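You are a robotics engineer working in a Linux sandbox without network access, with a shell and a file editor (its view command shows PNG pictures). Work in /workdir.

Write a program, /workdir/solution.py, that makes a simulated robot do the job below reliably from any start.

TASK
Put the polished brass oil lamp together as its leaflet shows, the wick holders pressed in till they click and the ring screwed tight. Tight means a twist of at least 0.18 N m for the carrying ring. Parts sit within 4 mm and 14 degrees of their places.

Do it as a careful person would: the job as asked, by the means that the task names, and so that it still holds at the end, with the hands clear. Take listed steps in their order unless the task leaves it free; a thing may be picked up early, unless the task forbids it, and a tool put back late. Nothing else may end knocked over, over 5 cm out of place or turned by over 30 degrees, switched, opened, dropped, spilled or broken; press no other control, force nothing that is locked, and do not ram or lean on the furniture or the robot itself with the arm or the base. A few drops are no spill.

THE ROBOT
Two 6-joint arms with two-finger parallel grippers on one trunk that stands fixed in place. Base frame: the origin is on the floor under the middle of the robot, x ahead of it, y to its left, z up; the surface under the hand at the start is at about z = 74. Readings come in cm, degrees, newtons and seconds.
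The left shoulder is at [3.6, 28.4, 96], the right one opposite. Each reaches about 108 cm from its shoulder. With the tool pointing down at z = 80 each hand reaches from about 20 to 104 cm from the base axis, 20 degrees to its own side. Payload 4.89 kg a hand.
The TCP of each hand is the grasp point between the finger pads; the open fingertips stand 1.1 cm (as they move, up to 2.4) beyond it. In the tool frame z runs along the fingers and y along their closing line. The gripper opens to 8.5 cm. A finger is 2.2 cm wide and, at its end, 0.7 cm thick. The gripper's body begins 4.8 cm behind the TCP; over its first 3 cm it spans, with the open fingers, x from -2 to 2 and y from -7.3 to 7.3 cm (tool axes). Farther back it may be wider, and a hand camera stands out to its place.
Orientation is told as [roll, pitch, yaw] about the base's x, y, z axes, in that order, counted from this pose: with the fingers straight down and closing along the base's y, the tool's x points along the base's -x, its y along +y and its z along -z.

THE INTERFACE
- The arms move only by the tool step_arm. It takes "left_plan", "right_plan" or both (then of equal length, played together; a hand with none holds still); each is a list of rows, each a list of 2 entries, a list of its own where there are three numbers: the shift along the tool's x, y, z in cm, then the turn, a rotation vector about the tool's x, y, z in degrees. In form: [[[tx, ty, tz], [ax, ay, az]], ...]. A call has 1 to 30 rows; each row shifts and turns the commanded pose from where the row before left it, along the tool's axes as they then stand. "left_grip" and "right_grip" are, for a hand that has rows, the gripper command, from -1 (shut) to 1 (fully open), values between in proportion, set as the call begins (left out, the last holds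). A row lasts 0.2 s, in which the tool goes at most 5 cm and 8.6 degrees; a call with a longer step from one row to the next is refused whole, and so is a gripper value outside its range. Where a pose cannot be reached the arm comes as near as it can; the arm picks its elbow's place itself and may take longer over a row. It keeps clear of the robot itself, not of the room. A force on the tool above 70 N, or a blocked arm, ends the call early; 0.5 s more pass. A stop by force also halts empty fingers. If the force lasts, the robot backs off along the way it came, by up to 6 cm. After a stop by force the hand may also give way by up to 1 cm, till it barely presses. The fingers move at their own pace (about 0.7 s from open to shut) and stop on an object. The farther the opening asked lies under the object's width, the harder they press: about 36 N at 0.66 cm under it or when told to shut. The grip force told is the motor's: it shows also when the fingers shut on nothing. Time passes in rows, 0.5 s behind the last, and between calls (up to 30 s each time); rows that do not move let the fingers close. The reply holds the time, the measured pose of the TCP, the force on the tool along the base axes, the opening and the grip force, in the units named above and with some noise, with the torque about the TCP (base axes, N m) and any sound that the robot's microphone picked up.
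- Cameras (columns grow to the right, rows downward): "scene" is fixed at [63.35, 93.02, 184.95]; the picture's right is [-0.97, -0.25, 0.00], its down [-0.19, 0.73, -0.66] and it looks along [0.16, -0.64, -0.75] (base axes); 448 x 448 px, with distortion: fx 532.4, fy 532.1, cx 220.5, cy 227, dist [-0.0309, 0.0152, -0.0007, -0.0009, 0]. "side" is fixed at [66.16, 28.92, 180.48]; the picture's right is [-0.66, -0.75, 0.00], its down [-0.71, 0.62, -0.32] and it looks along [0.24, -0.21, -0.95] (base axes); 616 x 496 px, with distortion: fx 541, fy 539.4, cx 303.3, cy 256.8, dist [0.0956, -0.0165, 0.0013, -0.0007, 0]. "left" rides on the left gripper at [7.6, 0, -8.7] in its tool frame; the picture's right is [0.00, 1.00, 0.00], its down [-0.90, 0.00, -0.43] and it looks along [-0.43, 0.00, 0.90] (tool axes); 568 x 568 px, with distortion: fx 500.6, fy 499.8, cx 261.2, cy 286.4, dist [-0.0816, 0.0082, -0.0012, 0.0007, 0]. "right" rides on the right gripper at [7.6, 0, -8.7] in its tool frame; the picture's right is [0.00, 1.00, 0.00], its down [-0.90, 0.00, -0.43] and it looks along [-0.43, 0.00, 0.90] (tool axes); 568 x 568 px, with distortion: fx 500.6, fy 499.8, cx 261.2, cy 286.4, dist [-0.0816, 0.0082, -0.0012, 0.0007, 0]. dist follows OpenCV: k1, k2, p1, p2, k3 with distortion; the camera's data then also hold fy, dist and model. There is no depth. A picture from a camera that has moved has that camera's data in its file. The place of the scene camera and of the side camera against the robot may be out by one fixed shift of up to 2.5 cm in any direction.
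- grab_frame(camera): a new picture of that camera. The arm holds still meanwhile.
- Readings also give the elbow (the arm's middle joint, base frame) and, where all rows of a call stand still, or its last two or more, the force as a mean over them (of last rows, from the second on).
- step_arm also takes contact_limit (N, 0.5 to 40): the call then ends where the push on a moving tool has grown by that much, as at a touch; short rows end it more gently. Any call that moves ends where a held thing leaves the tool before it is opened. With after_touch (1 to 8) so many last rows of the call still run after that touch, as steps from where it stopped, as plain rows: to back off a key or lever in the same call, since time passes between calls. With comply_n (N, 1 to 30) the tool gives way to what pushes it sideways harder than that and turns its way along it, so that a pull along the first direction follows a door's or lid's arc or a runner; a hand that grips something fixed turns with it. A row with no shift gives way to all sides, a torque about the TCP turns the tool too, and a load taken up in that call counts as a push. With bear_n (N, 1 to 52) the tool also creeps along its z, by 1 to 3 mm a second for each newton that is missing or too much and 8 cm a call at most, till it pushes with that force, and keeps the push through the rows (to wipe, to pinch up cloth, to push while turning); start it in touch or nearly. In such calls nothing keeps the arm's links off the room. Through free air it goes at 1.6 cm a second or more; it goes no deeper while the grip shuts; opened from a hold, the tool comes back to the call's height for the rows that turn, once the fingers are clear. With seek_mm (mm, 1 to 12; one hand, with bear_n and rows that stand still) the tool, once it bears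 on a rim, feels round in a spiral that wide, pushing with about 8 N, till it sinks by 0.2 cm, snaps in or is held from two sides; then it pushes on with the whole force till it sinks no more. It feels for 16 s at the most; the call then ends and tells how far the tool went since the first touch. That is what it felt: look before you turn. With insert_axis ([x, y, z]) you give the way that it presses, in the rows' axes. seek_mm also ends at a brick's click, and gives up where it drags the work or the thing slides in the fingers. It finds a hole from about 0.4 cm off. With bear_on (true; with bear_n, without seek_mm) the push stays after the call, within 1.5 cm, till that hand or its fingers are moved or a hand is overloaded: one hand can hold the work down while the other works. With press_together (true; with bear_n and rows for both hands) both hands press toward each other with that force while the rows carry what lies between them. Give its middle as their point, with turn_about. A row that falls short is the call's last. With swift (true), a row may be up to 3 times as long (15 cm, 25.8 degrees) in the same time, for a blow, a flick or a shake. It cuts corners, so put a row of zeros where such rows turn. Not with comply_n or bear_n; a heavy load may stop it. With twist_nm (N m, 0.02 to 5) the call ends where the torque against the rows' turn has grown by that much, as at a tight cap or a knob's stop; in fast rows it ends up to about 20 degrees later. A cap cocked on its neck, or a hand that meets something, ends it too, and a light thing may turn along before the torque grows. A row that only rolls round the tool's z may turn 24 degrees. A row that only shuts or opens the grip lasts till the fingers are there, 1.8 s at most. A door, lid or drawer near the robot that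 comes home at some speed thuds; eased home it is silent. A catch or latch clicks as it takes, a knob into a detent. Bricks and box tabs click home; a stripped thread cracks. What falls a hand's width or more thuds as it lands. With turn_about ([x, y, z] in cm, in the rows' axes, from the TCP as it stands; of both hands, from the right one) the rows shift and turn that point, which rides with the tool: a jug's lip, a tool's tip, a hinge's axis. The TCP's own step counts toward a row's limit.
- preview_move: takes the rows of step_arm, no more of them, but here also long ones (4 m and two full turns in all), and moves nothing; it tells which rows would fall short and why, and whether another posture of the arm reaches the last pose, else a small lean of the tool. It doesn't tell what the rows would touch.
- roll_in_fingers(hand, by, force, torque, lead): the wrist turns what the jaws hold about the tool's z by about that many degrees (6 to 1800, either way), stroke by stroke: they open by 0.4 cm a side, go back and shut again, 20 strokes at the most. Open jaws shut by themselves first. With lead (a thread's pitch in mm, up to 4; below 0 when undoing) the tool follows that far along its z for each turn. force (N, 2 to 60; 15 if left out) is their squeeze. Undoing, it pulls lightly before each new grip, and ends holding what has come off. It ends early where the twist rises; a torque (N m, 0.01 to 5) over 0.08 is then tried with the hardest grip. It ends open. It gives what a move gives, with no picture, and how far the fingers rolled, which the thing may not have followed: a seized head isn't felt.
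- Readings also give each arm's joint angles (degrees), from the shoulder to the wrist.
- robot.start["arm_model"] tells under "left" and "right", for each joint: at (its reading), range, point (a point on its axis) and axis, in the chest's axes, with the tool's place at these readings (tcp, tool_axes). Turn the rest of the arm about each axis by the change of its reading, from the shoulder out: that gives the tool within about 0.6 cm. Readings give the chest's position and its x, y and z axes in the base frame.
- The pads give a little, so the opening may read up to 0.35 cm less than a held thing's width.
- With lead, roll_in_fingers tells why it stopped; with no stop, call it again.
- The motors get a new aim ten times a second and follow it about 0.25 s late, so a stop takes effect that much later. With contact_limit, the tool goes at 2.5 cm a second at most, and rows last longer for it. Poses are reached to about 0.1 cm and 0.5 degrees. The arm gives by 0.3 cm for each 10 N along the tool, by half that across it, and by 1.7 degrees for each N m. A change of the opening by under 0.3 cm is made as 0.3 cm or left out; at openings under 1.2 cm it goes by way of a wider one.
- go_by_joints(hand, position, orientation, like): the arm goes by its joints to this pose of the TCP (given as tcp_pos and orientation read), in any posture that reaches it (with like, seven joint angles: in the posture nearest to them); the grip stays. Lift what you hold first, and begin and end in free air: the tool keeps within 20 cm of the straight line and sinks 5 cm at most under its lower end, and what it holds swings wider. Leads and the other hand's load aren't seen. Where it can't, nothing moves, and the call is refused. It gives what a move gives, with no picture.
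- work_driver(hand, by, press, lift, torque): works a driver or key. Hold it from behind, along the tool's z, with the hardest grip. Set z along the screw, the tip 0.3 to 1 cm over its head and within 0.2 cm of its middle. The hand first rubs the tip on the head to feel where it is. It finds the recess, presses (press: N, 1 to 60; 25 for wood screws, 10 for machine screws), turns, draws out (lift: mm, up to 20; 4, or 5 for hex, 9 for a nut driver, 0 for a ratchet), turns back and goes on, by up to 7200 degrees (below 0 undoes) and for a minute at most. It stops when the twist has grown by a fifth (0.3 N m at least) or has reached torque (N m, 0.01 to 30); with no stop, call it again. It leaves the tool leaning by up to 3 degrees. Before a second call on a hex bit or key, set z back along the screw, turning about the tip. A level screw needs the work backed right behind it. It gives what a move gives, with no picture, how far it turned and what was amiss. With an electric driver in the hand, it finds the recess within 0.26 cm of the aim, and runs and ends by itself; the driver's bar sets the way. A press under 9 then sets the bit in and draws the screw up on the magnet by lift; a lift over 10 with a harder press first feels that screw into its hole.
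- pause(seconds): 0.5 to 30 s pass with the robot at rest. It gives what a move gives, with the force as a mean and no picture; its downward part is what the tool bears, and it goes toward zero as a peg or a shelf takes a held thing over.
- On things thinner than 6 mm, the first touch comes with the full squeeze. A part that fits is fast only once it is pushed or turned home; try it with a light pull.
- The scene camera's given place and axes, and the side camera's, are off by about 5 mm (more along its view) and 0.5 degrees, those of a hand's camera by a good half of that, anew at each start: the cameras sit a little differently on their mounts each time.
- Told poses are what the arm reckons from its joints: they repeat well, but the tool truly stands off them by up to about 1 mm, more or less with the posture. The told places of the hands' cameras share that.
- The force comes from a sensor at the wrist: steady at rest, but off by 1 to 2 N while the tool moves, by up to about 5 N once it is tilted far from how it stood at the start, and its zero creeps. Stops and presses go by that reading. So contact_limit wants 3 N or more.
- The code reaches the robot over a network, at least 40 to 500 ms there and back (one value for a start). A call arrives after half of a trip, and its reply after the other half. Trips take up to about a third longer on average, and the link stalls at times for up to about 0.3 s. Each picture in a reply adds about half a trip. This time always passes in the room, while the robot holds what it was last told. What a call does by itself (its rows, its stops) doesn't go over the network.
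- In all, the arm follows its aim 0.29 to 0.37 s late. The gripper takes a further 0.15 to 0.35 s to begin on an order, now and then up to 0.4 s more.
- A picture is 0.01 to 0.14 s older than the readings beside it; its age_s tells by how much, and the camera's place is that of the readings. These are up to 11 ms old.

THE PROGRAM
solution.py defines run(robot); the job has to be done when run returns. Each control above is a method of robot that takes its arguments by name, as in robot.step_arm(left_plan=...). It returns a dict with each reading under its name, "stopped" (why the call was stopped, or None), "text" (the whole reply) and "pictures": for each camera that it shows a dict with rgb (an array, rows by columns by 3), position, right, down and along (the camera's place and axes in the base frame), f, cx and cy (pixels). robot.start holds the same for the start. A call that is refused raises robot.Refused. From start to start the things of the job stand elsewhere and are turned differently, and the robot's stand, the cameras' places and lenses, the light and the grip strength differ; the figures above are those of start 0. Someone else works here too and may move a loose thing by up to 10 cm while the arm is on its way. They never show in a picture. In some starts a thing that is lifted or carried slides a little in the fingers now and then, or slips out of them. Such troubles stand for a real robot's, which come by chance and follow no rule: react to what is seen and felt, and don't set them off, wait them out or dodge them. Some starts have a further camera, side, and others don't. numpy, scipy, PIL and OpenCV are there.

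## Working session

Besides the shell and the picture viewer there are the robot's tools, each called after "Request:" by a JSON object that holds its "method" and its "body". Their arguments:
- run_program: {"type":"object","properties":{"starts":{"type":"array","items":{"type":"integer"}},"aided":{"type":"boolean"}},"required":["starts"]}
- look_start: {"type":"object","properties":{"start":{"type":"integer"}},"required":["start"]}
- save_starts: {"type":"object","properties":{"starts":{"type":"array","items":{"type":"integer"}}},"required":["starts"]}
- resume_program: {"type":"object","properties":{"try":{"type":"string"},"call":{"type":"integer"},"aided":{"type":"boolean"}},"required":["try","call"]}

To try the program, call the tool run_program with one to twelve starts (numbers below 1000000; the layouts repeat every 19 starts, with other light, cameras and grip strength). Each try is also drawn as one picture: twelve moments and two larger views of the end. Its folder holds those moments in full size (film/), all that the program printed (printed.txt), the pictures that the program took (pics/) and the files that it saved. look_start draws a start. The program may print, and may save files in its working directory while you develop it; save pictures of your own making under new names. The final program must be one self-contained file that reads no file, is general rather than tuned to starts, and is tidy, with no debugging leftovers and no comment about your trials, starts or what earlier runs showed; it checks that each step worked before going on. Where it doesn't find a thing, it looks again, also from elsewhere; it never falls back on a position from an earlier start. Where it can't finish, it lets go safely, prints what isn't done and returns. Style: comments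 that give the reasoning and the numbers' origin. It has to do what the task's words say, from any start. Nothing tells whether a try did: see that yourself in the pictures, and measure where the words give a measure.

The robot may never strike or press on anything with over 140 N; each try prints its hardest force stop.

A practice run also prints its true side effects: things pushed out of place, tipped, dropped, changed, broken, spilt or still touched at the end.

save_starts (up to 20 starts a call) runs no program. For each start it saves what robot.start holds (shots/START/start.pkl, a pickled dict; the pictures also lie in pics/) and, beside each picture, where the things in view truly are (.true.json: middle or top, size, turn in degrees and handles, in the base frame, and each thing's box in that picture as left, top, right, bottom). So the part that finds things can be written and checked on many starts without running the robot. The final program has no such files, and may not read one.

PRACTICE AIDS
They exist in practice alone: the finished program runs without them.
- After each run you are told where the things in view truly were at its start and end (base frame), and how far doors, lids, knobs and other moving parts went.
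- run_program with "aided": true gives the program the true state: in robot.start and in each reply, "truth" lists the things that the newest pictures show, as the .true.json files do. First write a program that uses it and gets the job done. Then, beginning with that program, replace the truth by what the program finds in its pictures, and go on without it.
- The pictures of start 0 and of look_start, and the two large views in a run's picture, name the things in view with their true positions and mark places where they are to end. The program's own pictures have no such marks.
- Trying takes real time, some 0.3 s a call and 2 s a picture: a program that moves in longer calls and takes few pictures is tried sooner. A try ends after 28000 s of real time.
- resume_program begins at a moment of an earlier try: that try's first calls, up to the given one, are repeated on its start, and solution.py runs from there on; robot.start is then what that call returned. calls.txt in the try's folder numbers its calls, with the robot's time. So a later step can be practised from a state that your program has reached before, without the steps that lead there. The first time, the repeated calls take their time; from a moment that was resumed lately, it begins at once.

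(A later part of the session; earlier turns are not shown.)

```bash
cd /workdir/dev; cat m4_robot.py m5_find.py
```

```text
# ------------------------------------------------------------------ the arm and the gripper

DOWN = np.diag([-1.0, 1.0, -1.0])        # tool axes with the fingers straight down
FULL_OPEN = 8.5
# Hand camera in the tool's axes; it looks 25.7 degrees across the fingers.
CAMERA = pose((7.6, 0, -8.7), turn(Y, -25.7) @ turn(Z, 90))
# Link lengths as robot.start['arm_model'] gives them; the arms are mirror images.
UPPER_ARM, FOREARM, WRIST_ASIDE, WRIST_LINK, TOOL_LENGTH = 42.5, 39.2, 13.4, 10.0, 24.2
SHOULDER = vec(6, 42, 96)
SIDE = {'left': 1, 'right': -1}
# Joint ranges, drawn in from the stops, the straight elbow and the folded wrist.
JOINT_LOW, JOINT_HIGH = vec(-100, -60, 9, -30, 26, -170), vec(100, 105, 150, 255, 154, 170)


def tool_axes(heading, lean, bank=0):
    """Fingers pointing down, then leant toward the heading. Lean above 0 puts the camera underneath;
    bank is the slope of the closing line."""
    return turn(Z, heading) @ turn(X, bank) @ turn(Y, -lean) @ DOWN


def wrist_axes(hand):
    return np.array([[-1, 0, 0], [0, 0, -SIDE[hand]], [0, -SIDE[hand], 0]], float)


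def joints_for(hand, T):
    """The six joint angles for a tool pose (elbow up, wrist as at the start), or None."""
    side = SIDE[hand]
    wrist = T[:3, 3] - TOOL_LENGTH * T[:3, 2] - SHOULDER * (1, side, 1)
    out = np.hypot(wrist[0], wrist[1])
    if out < 2 * WRIST_ASIDE:
        return None
    swing = heading_of(wrist) + side * np.degrees(np.arcsin(WRIST_ASIDE / out))
    plane = turn(Z, swing)
    wrist, z = wrist @ plane, T[:3, 2] @ plane
    tip = np.degrees(np.arccos(np.clip(-side * z[1], -1, 1)))
    pitch = np.arctan2(-z[0], -z[2])
    ahead, up = wrist[0] - WRIST_LINK * np.cos(pitch), wrist[2] + WRIST_LINK * np.sin(pitch)
    cosine = (ahead ** 2 + up ** 2 - UPPER_ARM ** 2 - FOREARM ** 2) / (2 * UPPER_ARM * FOREARM)
    if abs(cosine) > 1:
        return None
    elbow = np.arccos(cosine)
    lift = np.arctan2(ahead, up) - np.arctan2(FOREARM * np.sin(elbow), UPPER_ARM + FOREARM * np.cos(elbow))
    roll = (plane @ turn(Y, np.degrees(pitch)) @ turn(X, side * tip)).T @ T[:3, :3] @ wrist_axes(hand).T
    q = vec(-side * swing, *np.degrees([lift, elbow, lift + elbow - pitch]), tip,
            np.degrees(np.arctan2(roll[0, 2], roll[0, 0])))
    return q if np.all((q >= JOINT_LOW) & (q <= JOINT_HIGH)) else None


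def arm_pose(hand, q):
    """The tool pose for these joint angles, and the arm as balls (x, y, z, radius)."""
    side = SIDE[hand]
    plane = turn(Z, -side * q[0])
    inward = -side * plane[:, 1]
    elbow = SHOULDER * (1, side, 1) + plane @ turn(Y, q[1]) @ Z * UPPER_ARM + 0.7 * inward
    first = elbow + plane @ turn(Y, q[1] + q[2]) @ Z * FOREARM
    second = first + (WRIST_ASIDE - 0.7) * inward
    link = plane @ turn(Y, q[1] + q[2] - q[3])
    third = second + WRIST_LINK * link[:, 0]
    R = link @ turn(X, side * q[4]) @ turn(Y, q[5]) @ wrist_axes(hand)
    tubes = ((elbow, first, 9, 5.5), (first - inward, second, 4, 4.6),
             (second - 3 * link[:, 0], third, 4, 4.6), (third - 3 * R[:, 2], third + 8 * R[:, 2], 4, 4.4))
    balls = np.vstack([np.c_[np.linspace(a, b, n), np.full(n, r)] for a, b, n, r in tubes])
    return pose(third + TOOL_LENGTH * R[:, 2], R), balls


def shell(hand, q, margin):
    """Points this far outside an arm and its gripper, to keep the other arm off it."""
    T, balls = arm_pose(hand, q)
    gripper = vec((0, 0, -12, 6), (8, 0, -10, 2.5), (0, 4, -5, 4), (0, -4, -5, 4), (0, 0, 0.5, 4))
    upper = np.linspace(SHOULDER * (1, SIDE[hand], 1), balls[0, :3], 8) - SIDE[hand] * WRIST_ASIDE * turn(
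        Z, -SIDE[hand] * q[0])[:, 1]
    balls = np.vstack([balls, np.c_[apply(T, gripper[:, :3]), gripper[:, 3]], np.c_[upper, np.full(8, 7.5)]])
    rays = unit(np.random.default_rng(0).normal(size=(120, 3)))
    return (balls[:, None, :3] + rays * (balls[:, None, 3:] + margin)).reshape(-1, 3)


def fingertip(opening):
    """How far the fingertips stand beyond the TCP: they swing on links 5.75 cm long."""
    return np.sqrt(5.75 ** 2 - (3.7 - (FULL_OPEN - opening) / 2) ** 2) - 3.3


def gripper_boxes(opening):
    """The gripper as boxes (pose, half sizes, rounding) in the tool's axes; the pads come first."""
    inner, tip = opening / 2, fingertip(opening)

    def link(a, b, half_x, r):
        a, b = vec(0, *a), vec(0, *b)
        return pose((a + b) / 2, np.c_[X, np.cross(unit(b - a), X), unit(b - a)]), (half_x - r, 0, norm(b - a) / 2), r

    one_side = [
        (pose((0, inner + 0.37, tip - 1.87)), (1.1, 0.37, 1.87), 0),
        (pose((0, inner + 0.95, tip - 2.3)), (0.75, 0.25, 1.9), 0),
        link((inner + 0.8, tip - 4.2), (inner + 2.5, tip - 4.4), 1.7, 0.65),
        link((inner + 2.5, tip - 4.4), (6.0, -6.4 - 0.26 * opening), 1.5, 0.7),
        link((inner + 0.8, tip - 4.2), (1.3, -7.7), 1.95, 0.6)]
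    mirror = np.diag([1.0, -1, 1, 1])
    return [part for T, half, r in one_side for part in ((T, half, r), (mirror @ T @ mirror, half, r))] + [
        (pose((0, 0, -7.3)), (1.5, 3.3, 2.0), 0.5),                       # palm
        (pose((0, 0, -13.0)), (0.9, 0.9, 0.9), 2.9),                      # housing
        (pose((-4.7, 0, -10.1)), (1.2, 1.6, 2.2), 0),                     # plug on its back
        (pose((8.2, 0, -9.9), turn(Y, -25.7)), (1.3, 1.3, 1.3), 0),       # camera
        (pose((5.3, 0, -11.4), turn(Y, -25.7)), (2.2, 0.5, 0.5), 0)]      # its stalk


@functools.lru_cache(None)
def gripper_mesh(opening, fingers_only):
    """The gripper as something that hides things; its own camera has only the fingers in view."""
    return Mesh(*[placed(box(h[0] + r, h[1] + r, -h[2] - r, h[2] + r, material=BLACK), T)
                  for T, h, r in gripper_boxes(opening)[:10 if fingers_only else None]])


TOUCHING = -0.15        # with this much spare room the fingers all but touch something


class Room:
    """The table top and the points of all that stands on it: tells how much room a pose leaves."""

    # Least gaps: fingers to things and to the table, gripper's body, arm, carried part.
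    FINGER_GAP, TABLE_GAP, BODY_GAP, ARM_GAP, LOAD_GAP = 0.2, 0.03, 0.55, 1.5, 0.7

    def __init__(self, table, points):
        self.table, self.points, self.tree = table, points, cKDTree(points)
        self.shapes, self.known = {}, {}

    def spare(self, hand, T, opening, load=None):
        """Room (cm, 2 at most) beyond the least gaps; below 0 the pose won't do.
        Without a hand, the arm and its reach are left out."""
        key = (hand, opening, np.round(T[:3] + 1e-4, 2).tobytes())
            spare = self.arm_spare(hand, T) if hand else 2.0
            self.known[key] = spare if spare < -1 else min(spare, self.gripper_spare(T, opening))
        spare = self.known[key]
        if load is not None:
            points = apply(T, load)
            nearest = self.tree.query(points, distance_upper_bound=3.0)[0].min()
            spare = min(spare, min(nearest, points[:, 2].min() - self.table) - self.LOAD_GAP)
        return spare

    def arm_spare(self, hand, T):
        q = joints_for(hand, T)
        if q is None:
            return -9.0
        balls = arm_pose(hand, q)[1]
        arm = np.minimum(self.tree.query(balls[:, :3], distance_upper_bound=10)[0], balls[:, 2] - self.table)
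        # The hand, its camera included, has to stay off its own forearm and first wrist joint.
        own = norm(balls[:11, None, :3] - apply(T, [(8.2, 0, -9.9), (0, 5, -6), (0, -5, -6)])) - balls[:11, 3:]
        spare = min((arm - balls[:, 3]).min() - self.ARM_GAP, own.min() - 4.0, 2.0)
        return max(spare, spare / 2)           # these gaps are wide, so a shortfall counts half

    def gripper_spare(self, T, opening):
        if opening not in self.shapes:
            self.shapes[opening] = [np.array(column, float) for column in zip(*gripper_boxes(opening))]
        frames, half, rounding = self.shapes[opening]
        frames = T @ frames
        low = frames[:, 2, 3] - (np.abs(frames[:, 2, :3]) * half).sum(1) - rounding - self.table
        if low[:4].min() < self.TABLE_GAP:
            return low[:4].min() - self.TABLE_GAP
        spare = min(low[4:].min() - self.BODY_GAP, 2.0)
        reach = norm(half) + rounding + 2.5
        for n, near in enumerate(self.tree.query_ball_point(frames[:, :3, 3], reach, return_sorted=False)):
            if near and spare > -0.2:
                outside = np.abs((self.points[near] - frames[n, :3, 3]) @ frames[n, :3, :3]) - half[n]
                gap = norm(np.maximum(outside, 0)).min() - rounding[n]
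                spare = min(spare, gap - (self.FINGER_GAP if n < 4 else self.BODY_GAP))
        return spare

    def column(self, hand, T, rise, opening):
        """Least spare room on the straight way up from T."""
        spare = 2.0
        for height in np.linspace(0, rise, int(np.ceil(rise / 2.0)) + 1):
            spare = min(spare, self.spare(hand, shifted(T, height * Z), opening))
            if spare < 0:
                break
        return spare


# ------------------------------------------------------------------ finding things

def hidden_by(view, things):
    """The pixels that these things and the grippers cover, with a rim for their errors."""
    stage = Stage(view, [(t.kind.mesh, t.at(view.tools)) for t in things] + view.grippers)
    corners = view.pixels(np.c_[stage.flat.reshape(-1, 2), np.ones(3 * len(stage.flat))])
    cover = np.zeros(view.warm.shape, np.uint8)
    for triangle in np.clip(corners, -3000, 3000).round().astype(np.int32).reshape(-1, 3, 2):
        cv2.fillConvexPoly(cover, triangle, 1)
    return cv2.dilate(cover, np.ones((11, 11), np.uint8)) > 0


class Blob:
    """A warm patch of a picture that no known thing explains."""

    def __init__(self, view, mask, free, table):
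        self.view, self.mask, self.free = view, mask, free
        uv = np.c_[columns, rows]
        self.middle = uv.mean(0)
        self.place = view.on_level(self.middle, table + 1)[0]
        rim = (cv2.dilate(mask.astype(np.uint8), np.ones((9, 9), np.uint8)) > 0) & ~mask
        self.whole = free[rim].mean()
        # Drawings on the leaflet are framed in white, floor tiles by other tiles.
        self.on_table = np.mean(((view.light < 1.45 * np.median(view.light)) & ~view.warm)[rim]) > 0.7
        self.brass = np.median(view.yellow[mask] / view.light[mask]) > 0.42
        steps = np.linspace(-1, 1, 40) * (1.25 * np.abs(uv - self.middle).max() + 4)
        self.grid = self.middle + np.stack(np.meshgrid(steps, steps), -1).reshape(-1, 2)
        self.rays = view.rays(self.grid)[:, :2]

    def read(self, image, shift=0):
        uv = np.round(self.grid + shift).astype(int)
        inside = self.view.inside(uv, 0)
        return image[uv[:, 1] * inside, uv[:, 0] * inside] & inside

    def overlap(self, kind, T, slide=True):
        """How well the kind's silhouette covers the blob (1 at best), slid onto it; and the slid pose."""
        material = Stage(self.view, [(kind.mesh, T)]).hit(self.rays)[0]
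        cover = (material != NOTHING) & (material != COTTON)
        seen = cover & self.read(self.free)
        if not seen.any():
            return 0.0, T
        shift = slide * (self.middle - self.grid[seen].mean(0))
        mask, free = self.read(self.mask, shift), self.read(self.free, shift)
        score = (cover & mask).sum() / max((cover & free | mask).sum(), 1) * min(1, 0.3 + free[cover].mean())
        if (material == COTTON).any():
            white = sample(self.view.light, self.grid + shift) > 1.2 * np.median(self.view.light[::8, ::8])
            score *= 0.8 + 0.2 * (white & ~mask)[material == COTTON].mean()
        a, b = self.view.on_level([self.middle - shift, self.middle], T[2, 3] + 1)
        return score, shifted(T, b - a)

    def guesses(self, kind, table):
        """The best pose, with its overlap, for each way in which the kind can rest."""
        for rest in kind.rests:
            upright = abs(rest[2, 2]) > 0.999
            x, y, _ = self.view.on_level(self.middle, table + min(apply(rest, kind.mesh.middle)[2], 2))[0]
            tried = []
            for heading in np.arange(0, max(kind.spin, 1) if upright else 360, min(20, 45 / kind.mesh.radius)):
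                tried.append(self.overlap(kind, pose((x, y, table), turn(Z, heading)) @ rest))
            yield self.overlap(kind, max(tried, key=lambda pair: pair[0])[1])


def blobs_of(view, things, table):
    free = ~hidden_by(view, things)
    free[:3], free[-3:], free[:, :3], free[:, -3:] = False, False, False, False
    count, labels, stats, _ = cv2.connectedComponentsWithStats((view.warm & free).astype(np.uint8))
    blobs = [Blob(view, labels == n, free, table) for n in range(1, count) if stats[n, cv2.CC_STAT_AREA] >= 80]
    return [blob for blob in blobs if blob.on_table and blob.whole > 0.7 and norm(blob.place - view.T[:3, 3]) < 70]


def looks_warm(view, thing, others):
    """The share of the thing's visible brass or wood that is warm in the picture, and the count of samples."""
    stage = view.stage(thing, others)
    if not stage:
        return 0.0, 0
    local = apply(inverse(view.T) @ stage.bodies[0][1], thing.kind.mesh.skin[::1 + len(thing.kind.mesh.skin) // 200])
    local = local[view.inside(view.pixels(local)) & (local[:, 2] > 1)]
    material, owner, _ = stage.hit(local[:, :2] / local[:, 2:])
    uv = view.pixels(local[(owner == 0) & np.isin(material, (BRASS, WOOD))])
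    near_warm = cv2.dilate(view.warm.astype(np.uint8), np.ones((9, 9), np.uint8))
    return sample(near_warm, uv).sum() / max(len(uv), 1), len(uv)


def identify(blob, kinds, views, things, table):
    """The thing of one of these kinds that explains the blob and suits the other views, or None."""
    view = blob.view
    area = blob.mask.sum() * (norm(blob.place - view.T[:3, 3]) / view.f[0]) ** 2
    guesses = [(score, Thing(kind, T)) for kind in kinds if 0.02 < area / len(kind.mesh.skin) < 0.14
               and (blob.brass or kind in (BLOCK, FULL_RACK)) for score, T in blob.guesses(kind, table)]
    best = (0.68, None)
    for score, thing in sorted(guesses, key=lambda pair: -pair[0])[:3]:
        if score > 0.45:
            fit([view], things, [sliding([thing], 1, 10)], (8, 5, 3, 2))
            share = support([view], thing, things)[0]
            best = max(best, ((blob.overlap(thing.kind, thing.T, False)[0] + share) / 2, thing), key=lambda p: p[0])
    if best[1]:
        shares = [share for share, count in (looks_warm(v, best[1], things) for v in views) if count >= 15]
        if shares and np.median(shares) > 0.6:
            return best[1]
    return None


def detect(views, things, wanted, table):
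    """Finds as many as it can of the wanted kinds (a list, with repeats) among the unexplained blobs."""
    found, wanted = [], list(wanted)
    # Blobs that lie whole in a picture are the surest; cut ones are tried after them.
    for least in (0.97, 0.7):
        for view in views:
            for blob in sorted(blobs_of(view, things + found, table), key=lambda b: -b.mask.sum()) if wanted else ():
                if blob.whole >= least and not any(norm(t.middle - blob.place) < 1.5 for t in found):
                    thing = identify(blob, dict.fromkeys(wanted), views, things + found, table)
                    if thing:
                        found.append(thing)
                        wanted.remove(thing.kind)
    return found


class Clue:
    """The brass and the cotton in one picture that the known things don't explain."""

    def __init__(self, view, things):
        usual = np.median(view.light)
        # Gold over light reads 0.2 to 0.4 on brass and under 0.12 on wood; cotton is 1.5 times as light as the table.
        brass = ndimage.binary_dilation((view.gold > 0.17 * view.light) & (view.light > 0.3 * usual))
        white = ndimage.binary_dilation(~view.warm & (view.light > 1.3 * usual))
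        self.view, self.new = view, brass & ~hidden_by(view, [t for t in things if t.kind not in (BLOCK, RACK)])
        # A point of a sought part gains on its own colour, and loses the farther it lies from all that could hide it.
        off = np.minimum(ndimage.distance_transform_edt(~(brass | white | hidden_by(view, []))) / 14, 1)
        self.merits = np.pad([0.3 * self.new - off, 0.3 * white - off], ((0, 0), (1, 1), (1, 1)))

    def merit(self, points, cotton=False):
        uv = np.clip(self.view.project(points).round() + 1, 0, self.view.size + 1).astype(int)
        return self.merits[np.asarray(cotton, int), uv[..., 1], uv[..., 0]]


def hunt(clues, things, middle, shift, swing):
    """Moves of the things about the middle (base frame), the best first, that put their skins on the clues
    of all pictures. The best of many random guesses each climb by ever smaller random steps."""
    rng = np.random.default_rng(0)
    material = np.concatenate([t.kind.mesh.skin_material for t in things])
    points = np.vstack([apply(t.T, t.kind.mesh.skin) for t in things]) - middle
    # Each point that is taken lies farthest from those before it, so tips and rims are among them.
    some, gaps = [], np.where(np.isin(material, (BRASS, COTTON)), 1e3 + norm(points), 0)
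    for _ in range(80):
        some.append(gaps.argmax())
        gaps = np.minimum(gaps, norm(points - points[some[-1]]))
    spread = np.r_[np.broadcast_to(shift, 3), np.broadcast_to(swing, 3)]

    def merit(moves):
        turns = Rotation.from_rotvec(moves[:, 3:], degrees=True).as_matrix().transpose(0, 2, 1)
        moved = middle + moves[:, None, :3] + points[some] @ turns
        cotton = material[some] == COTTON
        return sum(clue.merit(moved, cotton) @ (1 + 3 * cotton) for clue in clues)

    moves = rng.uniform(-1, 1, (6000, 6)) * spread
    moves = moves[np.argsort(-merit(moves))[:30]]
    for scale in np.geomspace(1, 0.05, 24):
        steps = rng.normal(size=(30, 20, 6)) * scale * np.minimum(spread, (0.6, 0.6, 0.6, 25, 25, 25))
        tries = moves[:, None] + steps * (np.arange(20) > 0)[:, None]
        moves = tries[np.arange(30), merit(tries.reshape(-1, 6)).reshape(30, 20).argmax(1)]
    return [pose(middle + move[:3], turn(move[3:])) @ pose(-middle) for move in moves[np.argsort(-merit(moves))]]


def poses_near(seed, kind, clues):
    """For each way in which the kind rests, the three best poses near the seed whose axes differ."""
    for rest in kind.rests:
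        guess, axes = Thing(kind, shifted(rest, seed - apply(rest, kind.mesh.middle))), []
        for move in hunt(clues, [guess], seed, min(0.6 * kind.mesh.radius, 2.5), (50, 50, 180)):
            T = move @ guess.T
            if len(axes) < 3 and all(angle_between(T[:3, 2], axis) > 15 for axis in axes):
                axes.append(T[:3, 2])
                yield T


def detect_anyhow(views, things, kind, table, leaflet):
    """A part of this kind in any pose, such as on the block or leaning on something, where the last
    picture and another show unexplained brass; or None."""
    clues = [Clue(view, things) for view in views]
    _, _, stats, middles = cv2.connectedComponentsWithStats(clues[-1].new.astype(np.uint8))
    best = (0.72, None)
    for middle in middles[1:][stats[1:, cv2.CC_STAT_AREA] >= 80]:
        ray = np.array([views[-1].on_level(middle, z)[0] for z in np.arange(table + 0.3, table + 22, 0.2)])
        merit = ndimage.uniform_filter1d(sum(clue.merit(ray) for clue in clues[:-1]), 3)
        seed = ray[merit > merit.max() - 0.05].mean(0)
        if merit.max() < 0.1 or (norm(leaflet - seed) < 2).any():
            continue
        for T in poses_near(seed, kind, clues):
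            thing = Thing(kind, T)
            for reaches in ((7, 5, 4), (5, 3, 2, 2)):
                fit(views, things, [Play([thing], pose(thing.middle), 0.3, 15)], reaches)
            shares = [share for share, count in (support([view], thing, things) for view in views) if count >= 20]
            if len(shares) > 1 and apply(thing.T, kind.mesh.corners)[:, 2].min() > table - 0.3:
                # From above, a standing part looks much the same upside down, which is the less likely.
                best = max(best, (np.mean(shares) + 0.02 * thing.T[2, 2], thing), key=lambda pair: pair[0])
    thing = best[1]
    if thing and not kind.spin:
        # As in its resting poses, a round part's own x is level.
        thing.T = thing.T @ pose(R=turn(Z, heading_of(thing.T[2, :3]) - 90))
    return thing


def find_leaflet(views, table):
    """Points over the leaflet, which leans back from a straight edge on the table (none if unseen).
    Cast onto the table, its paper lies behind that edge from wherever it is seen."""
    width, height, slope = 42, 27, 60                  # measured from pictures
    cast = [np.zeros((0, 2))]
    for view in views:
        paper = (view.light > 1.5 * np.median(view.light)) & ~view.warm & ~hidden_by(view, [])
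        _, labels, stats, _ = cv2.connectedComponentsWithStats(paper.astype(np.uint8))
        rows, columns = np.nonzero(np.isin(labels, 1 + np.flatnonzero(stats[1:, cv2.CC_STAT_AREA] > 2000))[::3, ::3])
        if len(rows):
            points = view.on_level(3.0 * np.c_[columns, rows], table)
            cast.append(points[norm(points - view.T[:3, 3]) < 70, :2])
    cast = np.vstack(cast)
    if len(cast) < 200:
        return np.zeros((0, 3))

    def edge(heading):
        points = cast @ turn(Z, heading)[:2, :2]
        front = np.partition(points[:, 0], 20)[20]
        return points[points[:, 0] < front + 0.8], front, heading

    points, front, heading = max((edge(heading) for heading in range(-70, 71)), key=lambda e: len(e[0]))
    # An end that wasn't seen may lie on either side.
    low, high = points[:, 1].min(), points[:, 1].max()
    along = np.linspace(min(low, high - width) - 0.2, max(high, low + width) + 0.2, 60)
    along, up = (grid.ravel() for grid in np.meshgrid(along, np.arange(0, height, 0.8)))
    return np.c_[front - 0.4 + up / np.tan(np.radians(slope)), along, table + up] @ turn(Z, heading).T
```

```bash
cd /workdir/dev; cat m6_arms.py m7_plan.py
```

```text
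# ------------------------------------------------------------------ moving

class Trouble(Exception):
    """A step did not go as planned; it is safe to look again and retry."""


class Lost(Exception):
    """The job can't be finished."""


class Arms:
    """The robot's controls, in poses of the base frame."""

    def __init__(self, robot):
        self.robot, self.reply = robot, robot.start
        self.heard, self.unloaded = '', {}

    def call(self, control, **arguments):
        try:
            reply = getattr(self.robot, control)(**arguments)
        except self.robot.Refused as refusal:
            raise Trouble(f'{control} was refused: {refusal}')
        if 'left_tcp_pos' in reply:
            self.reply = reply
        self.heard += ' '.join(line for line in reply['text'].splitlines() if line.startswith('heard'))
        return reply

    def tool(self, hand):
        R = Rotation.from_euler('xyz', self.reply[hand + '_orientation'], degrees=True).as_matrix()
        return pose(self.reply[hand + '_tcp_pos'], R @ DOWN)

    def joints(self, hand):
        return np.delete(vec(*self.reply[hand + '_joint angles']), 2)     # the third of seven is a dummy

    def opening(self, hand):
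        return self.reply[hand + '_opening']

    def force(self, hand):
        return vec(*self.reply.get(hand + '_mean force', self.reply[hand + '_force']))

    def tare(self, hand):
        """Notes the force reading in free air: its zero creeps, and shifts with the tool's tilt."""
        self.unloaded[hand] = self.force(hand)

    def load(self, hand):
        return self.force(hand) - self.unloaded[hand]

    def rows(self, hand, rows, opening=None, **options):
        if opening is not None:
            options[hand + '_grip'] = float(np.clip(2 * opening / FULL_OPEN - 1, -1, 1))
        return self.call('step_arm', **{hand + '_plan': rows}, **options)['stopped']

    def hold_still(self, hand, count=2, opening=None, **options):
        return self.rows(hand, [[[0, 0, 0], [0, 0, 0]]] * count, opening, **options)

    def grip(self, hand, opening):
        self.hold_still(hand, 1, opening)
        # The gripper may begin late, so wait until it has come to rest.
        for _ in range(4):
            before = self.opening(hand)
            if opening > 0 and abs(before - opening) < 0.12:
                break
            self.hold_still(hand, 1)
            if abs(self.opening(hand) - before) < 0.03:
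                break
        return self.opening(hand)

    def follow(self, hand, poses, step=3.5, swing=7.5, opening=None, **options):
        """Straight stretches through the poses, at most step cm and swing degrees a row.
        Tells why it was stopped, or None."""
        rows, at = [], self.tool(hand)
        for goal in poses:
            way = max(norm(goal[:3, 3] - at[:3, 3]) / step, norm(rotvec(at[:3, :3].T @ goal[:3, :3])) / swing)
            count = max(1, int(np.ceil(way)))
            marks = [blend(at, goal, n / count) for n in range(count + 1)]
            for a, b in zip(marks, marks[1:]):
                move = inverse(a) @ b
                rows.append([move[:3, 3].tolist(), rotvec(move[:3, :3]).tolist()])
            at = goal
        for first in range(0, len(rows), 30):
            stopped = self.rows(hand, rows[first:first + 30], opening, **options)
            if stopped:
                return stopped
        return None

    def go(self, hand, poses, **options):
        """Like follow, for moves that must neither touch nor lose anything."""
        # Rows count from the commanded pose. If something had held the tool off that, the first try ends short.
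        for way in (poses, poses[-1:]):
            stopped = self.follow(hand, way, **options)
            short = norm(self.tool(hand)[:3, 3] - poses[-1][:3, 3])
            if stopped or short > 3:
                break
            if short < 1:
                return
        raise Trouble(stopped or f'the {hand} hand fell short of its goal')

    def rise(self, hand, by, step=1.5):
        self.go(hand, [shifted(self.tool(hand), by * Z)], step=step)

    def relieve(self, hand, force):
        """Shifts the aim of a tool that is in touch so that the force on it falls by about so much.
        The outstretched arm was measured to give 0.045 cm a newton upward and 0.02 sideways."""
        give = (vec(0.018, 0.018, 0.045) * force) @ self.tool(hand)[:3, :3]
        self.rows(hand, [[(give / 2).tolist(), [0, 0, 0]]] * 2 + [[[0, 0, 0], [0, 0, 0]]] * 2)

    def settle(self, hand, goal, within=0.05):
        """Brings the tool close to a pose in free air. The joints stick on tiny steps, so each
        correction is a hop that comes down from the same side."""
        for _ in range(4):
            error = inverse(goal) @ self.tool(hand)
            if norm((goal[:3, :3] @ error[:3, 3])[:2]) < within and norm(error[:3, 3]) < 0.25 \
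                    and norm(rotvec(error[:3, :3])) < 0.6:
                break
            if self.follow(hand, [shifted(goal, vec(-0.25, 0.35, 0.5)), goal], step=0.35, contact_limit=6):
                break

    def picture(self, hand, mount):
        return View(self.call('grab_frame', camera=hand)['pictures'][hand], hand, mount,
                    {h: self.tool(h) for h in HANDS}, {h: self.opening(h) for h in HANDS})


def joint_way(hand, q0, q1):
    """Tool poses, at most a row apart, on the straight line between two sets of joint angles."""
    fine = [arm_pose(hand, q)[0] for q in np.linspace(q0, q1, 9)]
    way = max(max(norm(b[:3, 3] - a[:3, 3]) / 3.4, norm(rotvec(a[:3, :3].T @ b[:3, :3])) / 7.3)
              for a, b in zip(fine, fine[1:]))
    return [arm_pose(hand, q)[0] for q in np.linspace(q0, q1, int(np.ceil(8 * way)) + 1)[1:]]


def find_way(room, hand, start, q_start, goal, opening, load=None):
    """Poses from start to goal, or None: up, across and down again, as low as leaves good room.
    Going across by the joints keeps every pose in reach and turns the wrist the right way round."""
    base = SHOULDER * (1, SIDE[hand], 0)

    def raised(T, level):
        """T lifted to the level, and drawn toward the arm's base as far as its reach needs."""
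        inward = unit((base - T[:3, 3]) * (1, 1, 0))
        for back in range(0, 30, 2):
            higher = shifted(T, max(level - T[2, 3], 0) * Z + back * inward)
            if joints_for(hand, higher) is not None:
                return higher
        return T

    def line(A, B):
        count = int(np.ceil(norm(B[:3, 3] - A[:3, 3]) / 3.0))
        return [blend(A, B, n / count) for n in range(1, count + 1)]

    def finer(poses):
        return [T for A, B in zip(poses, poses[1:]) for T in (blend(A, B, 0.5), B)]

    def spare_at(T):
        # The hand may stand just beyond the drawn-in joint ranges, and has to get back from there.
        beyond = norm(T[:3, 3] - start[:3, 3]) < 2.5 and joints_for(hand, start) is None
        return min(room.spare(None if beyond else hand, T, opening, load), T[2, 3] - room.table - 2.6)

    def lack(poses):
        """How far a way falls short of the room wished for; infinite if it won't do. Near the two
        ends there can't be more room than they have; farther off 1.8 cm is wished for."""
        worst = 0.0
        for T in finer(poses):
            spare = spare_at(T)
            wished = min(1.8, *[end - 0.1 + 0.15 * norm(T[:3, 3] - E[:3, 3]) for E, end in ends])
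            if spare < np.clip(wished - 0.6, TOUCHING, 0.3):
                return np.inf
            worst = max(worst, wished - spare)
        return worst

    def roomiest(choices):
        """Of pairs (choice, way) the first that lacks nothing, else the one that lacks least; or None."""
        best = (np.inf, None)
        for choice, way in choices:
            best = min(best, (lack(way), choice), key=lambda pair: pair[0])
            if best[0] == 0:
                break
        return best[1]

    def step_out(T):
        """T itself, or a pose beside it if something overhangs it."""
        steps = [0 * X, -5 * T[:3, 2]] + [turn(Z, heading) @ (4, 0, 1) for heading in range(0, 360, 45)]
        outs = [shifted(T, step) for step in steps]
        out = roomiest((out, [T] + line(T, out) + line(out, raised(out, room.table + 21))) for out in outs)
        return T if out is None else out

    def ways(first, last):
        for height in (0, 12, 16, 21, 26, 31, 37):
            up, over = raised(first, room.table + height), raised(last, room.table + height)
            q0, q1 = joints_for(hand, up), joints_for(hand, over)
            if q1 is not None:
                way = (line(start, first) + line(first, up) + joint_way(hand, q_start if q0 is None else q0, q1)
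                       + line(over, last) + line(last, goal)) or [goal]
                yield way, [start] + way

    ends = [(T, max(spare_at(T), 0)) for T in (start, goal)]
    way = roomiest(ways(start, goal)) or roomiest(ways(step_out(start), step_out(goal)))
    # The arm cuts corners at speed, so a tight way is gone at half of it.
    return finer([start] + way) if way and lack([start] + way) > 0.3 else way


# ------------------------------------------------------------------ choosing grasps

class Place:
    """Somewhere to put a part: its pose on the host (None: in the base frame), the turn about the
    upright after which it fits again (0: any), and how deep it goes into or onto the host."""

    def __init__(self, host, local, spin, depth=0.0, screwed=False):
        self.host, self.local, self.spin, self.depth, self.screwed = host, local, spin, depth, screwed
        self.cost = 0.0                        # of the carries that are left from here on

    def suits(self, grip, T, held):
        """Whether a part that rests at T may be brought here in this grip."""
        if self.screwed:
            # The wrist's last joint does the screwing, so the tool has to be in line with the thread.
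            bite = fingertip(grip.width) - apply(held, grip.point)[2]
            return grip.cost == 0 and held[2, 2] < -0.999 and norm(held[:2, 3]) < 0.15 and bite > 0.8
        lean = angle_between((self.pose() @ inverse(held))[:3, 2], -Z)
        return lean < 100 and not (grip.rough and abs(self.pose()[2, 2] - T[2, 2]) > 0.05)

    def pose(self, angle=0):
        local = turned(self.local, turn(Z, angle), self.local[:3, 3])
        return self.host.T @ local if self.host else local


class Transfer:
    """One carry: the hand, its grip, the part's pose in the tool's axes, the opening on the way
    in and out, and the place with the part's turn on it."""

    def __init__(self, cost, hand, grip, held, opening, place, angle):
        self.cost, self.hand, self.grip, self.held, self.opening = cost, hand, grip, held, opening
        self.place, self.angle = place, angle

    def is_like(self, hand, held):
        return hand == self.hand and abs(angle_between(held[:3, 2], Z) - angle_between(self.held[:3, 2], Z)) < 6


RISE = 5.0          # a hand comes straight down from this far over its grasp, and leaves that way


def strain(hand, T):
    """How awkward a pose is for the arm: it grows near the joints' limits; infinite out of reach."""
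    q = joints_for(hand, T)
    if q is None:
        return np.inf
    margin = np.minimum(q - JOINT_LOW, JOINT_HIGH - q)
    return (np.maximum(1 - margin / 20, 0) ** 2).sum() + abs(q[5]) / 500 + abs(q[4] - 90) / 400


def grasps(kind, T, table):
    """Ways to take a part that rests at T: (cost, grip, tool poses that are all alike to the part).
    The fingers close along a line that is level, or nearly so on a part that leans on something."""
    upright = abs(T[2, 2]) > 0.999
    ways = []
    for grip in kind.grips:
        around = [turn(Z, angle) @ X for angle in range(0, 180, 15 if abs(T[2, 2]) > 0.7 else 180)]
        lines = [side * T[:3, :3] @ line for line in grip.lines or around for side in (1, -1)]
        lines = [line for line in lines if abs(line[2]) < (0.25 if grip.rough else 0.5)]
        point, tip = apply(T, grip.point), fingertip(grip.width)
        corners = np.array([(x, y, tip) for x in (-1.1, 1.1) for y in (-grip.width / 2, grip.width / 2)])
        # Where on the pad the contact may lie: across it, and how far behind its tip.
        across, bite = (a.ravel() for a in np.meshgrid(np.linspace(-0.9, 0.9, 19), np.arange(0.2, 2.7, 0.04)))
        contacts = np.c_[across, 0 * across, tip - bite]
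        costs = grip.cost + 0.3 / np.minimum(bite, 1.1 - np.abs(across)) + 0.1 * bite + 0.05 * np.abs(across)
        for alike in [lines] if upright and lines else [[line] for line in lines]:
            bank = 0 if upright or grip.rough else np.degrees(np.arcsin(alike[0][2]))
            for lean in range(-64, 65, 4):
                axes = [tool_axes(heading_of(line) - 90, lean, bank) for line in alike]
                pads = point + (corners - contacts[:, None]) @ axes[0].T
                fits = (apply(inverse(T), pads)[..., 2].min(1) >= grip.floor) & (pads[..., 2].min(1) >= table + 0.09)
                # Beside the best hold, some at the pads' rims for tight corners and a deep one for far places.
                for n in {np.where(some, costs, np.inf).argmin() for some in (
                        fits, *[fits & part for part in (bite < 0.5, bite > 2.5, across < -0.75, across > 0.75)])
                        if some.any()}:
                    tools = [pose(point - R @ contacts[n], R) for R in axes]
                    ways.append((costs[n] + abs(lean) / 150 + abs(bank) / 40, grip, tools))
    return sorted(ways, key=lambda way: way[0])


def easiest(hand, tools, rise, width, opening, rooms):
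    """Of these tool poses the one that suits the arm and leaves good room, shut and on the
    way up with the fingers open: its cost (infinite if there is none) and its number."""
    choice = (np.inf, 0)
    for cost, n in sorted((strain(hand, tool), n) for n, tool in enumerate(tools)):
        if cost >= choice[0]:
            break
        spare = rooms[-1].spare(hand, tools[n], width)
        for room in rooms:
            spare = min(spare, room.column(hand, tools[n], rise, opening)) if spare >= 0 else spare
        if spare >= 0:
            choice = min(choice, (cost + 0.6 * max(0.6 - spare, 0) + strain(hand, shifted(tools[n], rise * Z)) / 2, n))
    return choice


def easiest_take(hand, grip, tools, rooms):
    """Cost, tool pose and opening for one of these like grasps, as wide open as there is room; or None."""
    for slack in (2.2, 1.2, 0.7):
        opening = min(grip.width + slack, FULL_OPEN)
        cost, n = easiest(hand, tools, RISE, grip.width, opening, rooms)
        if cost < np.inf:
            return cost + 0.6 / slack, tools[n], opening
    return None


def is_handy(kind, T, room):
    """Whether there is a fair choice of firm grasps for a part at T."""
    rooms = (Room(room.table, apply(T, kind.mesh.skin)), room)
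    takes = (easiest_take(hand, grip, tools, rooms)
             for _, grip, tools in grasps(kind, T, room.table) if not grip.rough for hand in HANDS)
    return len(list(itertools.islice(filter(None, takes), 8))) == 8


def best_transfer(kind, T, places, room, failed=(), enough=0.6):
    """An easy single carry of a part from T to one of the places, or None. The room holds
    everything but the part. Grasps like those of failed carries count as harder."""
    rooms = (Room(room.table, apply(T, kind.mesh.skin)), room)
    best = None
    for cost, grip, tools in grasps(kind, T, room.table):
        if best and cost + enough + min(place.cost for place in places) >= best.cost:
            break
        suited = [place for place in places if place.suits(grip, T, inverse(tools[0]) @ T)]
        for hand in HANDS if suited else ():
            take = easiest_take(hand, grip, tools, rooms)
            if not take:
                continue
            taking, tool, opening = take
            held = inverse(tool) @ T
            taking += cost + 0.7 * sum(other.is_like(hand, held) for other in failed)
            for place in suited:
                if not best or taking + place.cost < best.cost:
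                    angles = range(0, 360, place.spin or 15)
                    putting, n = easiest(hand, [place.pose(angle) @ inverse(held) for angle in angles],
                                         place.depth + 1.5, grip.width, opening, (room,))
                    if taking + putting + place.cost < (best.cost if best else np.inf):
                        best = Transfer(taking + putting + place.cost, hand, grip, held, opening, place, angles[n])
    return best


def free_spots(room, radius, near, count=3):
    """Clear spots on the table where both hands work well, the roomiest and nearest first."""
    spots = np.array([(x, y, room.table) for x in range(68, 88, 2) for y in range(-34, 46, 2)], float)
    clear = cKDTree(room.points[:, :2]).query(spots[:, :2])[0] - radius
    merit = np.minimum(clear, 9) - 0.06 * norm(spots - near) - 0.08 * np.abs(spots[:, 1]) - 0.05 * spots[:, 0]
    chosen = []
    for n in np.argsort(-merit):
        if clear[n] > 2.5 and len(chosen) < count and all(norm(spots[n] - spot) > 12 for spot in chosen):
            chosen.append(spots[n])
    return chosen


def stands_at(spot, kind):
    """The places in which a part can be left on this spot of the table."""
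    for rest in kind.rests:
        spin = kind.spin if abs(rest[2, 2]) > 0.999 else 360
        for heading in range(0, spin or 1, 30):
            yield Place(None, pose(spot, turn(Z, heading)) @ rest, spin)


def best_rake(kind, T, room, middle):
    """A hand and the two ends of a stroke by which its shut fingers, just over the table, sweep a
    part that no grasp can take toward the open and the table's middle (an x); or None."""
    skin, centre = apply(T, kind.mesh.skin), apply(T, kind.mesh.middle)
    own, plan = Room(room.table, skin), cKDTree(room.points[:, :2])

    def merit(shift):
        """The room around the part and on the robot's side of it, less its distance from the middle."""
        corridor = (centre + shift - np.outer((0, 0, 4, 8), X))[:, :2]
        return np.minimum(plan.query(corridor)[0], 8).mean() - 0.3 * max(abs((centre + shift)[0] - middle) - 8, 0)

    gap = min(room.tree.query(skin)[0].min(), 0.6) - 0.15
    shifts = [turn(Z, heading) @ X * length for heading in range(0, 360, 30) for length in (8, 5, 3)]
    shifts = [s for s in shifts if merit(s) > merit(0)
              and all(room.tree.query(skin + n / 4 * s)[0].min() > gap for n in range(1, 5))]
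    tip = np.array([(x, y, fingertip(0)) for x in (-1.1, 1.1) for y in (-0.75, 0.75)])
    for shift, lean in itertools.product(sorted(shifts, key=merit, reverse=True), (0, 15, 30, 45, 60, 70)):
        way = unit(shift)
        rear = centre + way * ((skin - centre) @ way).min()
        for heading, roll, hand in itertools.product(range(0, 360 if lean else 1, 15), range(0, 360, 30), HANDS):
            R = tool_axes(heading, lean) @ turn(Z, roll)
            at_rear = pose(vec(*(rear - R @ tip.mean(0))[:2], room.table + 0.3 - (tip @ R[2]).min()), R)
            last = shifted(at_rear, shift - way)
            if room.spare(hand, last, 0) < 0:
                continue
            firsts = (shifted(at_rear, -back * way) for back in (1.5, 2.2, 3, 4))
            first = next((F for F in firsts if own.column(None, F, RISE, 0) >= 0), None)
            if first is not None and all(room.spare(hand, blend(first, last, n / 6), 0) >= 0 for n in range(6)) \
                    and all(room.column(hand, end, RISE, 0) >= 0 for end in (first, last)):
                return hand, first, last
    return None


def detour(thing, goals, room, failed, count):
    """The first carry of a route to the goals on which the part is put down and taken anew
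    so many times, or None."""
    kind = thing.kind
    for spot in free_spots(room, kind.mesh.radius, thing.middle):
        targets = goals
        for _ in range(count):
            stands = list(stands_at(spot, kind))
            for stand in stands:
                onward = targets and best_transfer(kind, stand.pose(), targets, room, enough=1.1)
                stand.cost = onward.cost if onward else np.inf
            targets = sorted((stand for stand in stands if stand.cost < np.inf), key=lambda stand: stand.cost)[:8]
        transfer = targets and best_transfer(kind, thing.T, targets, room, failed)
        if transfer:
            return transfer
    return None
```

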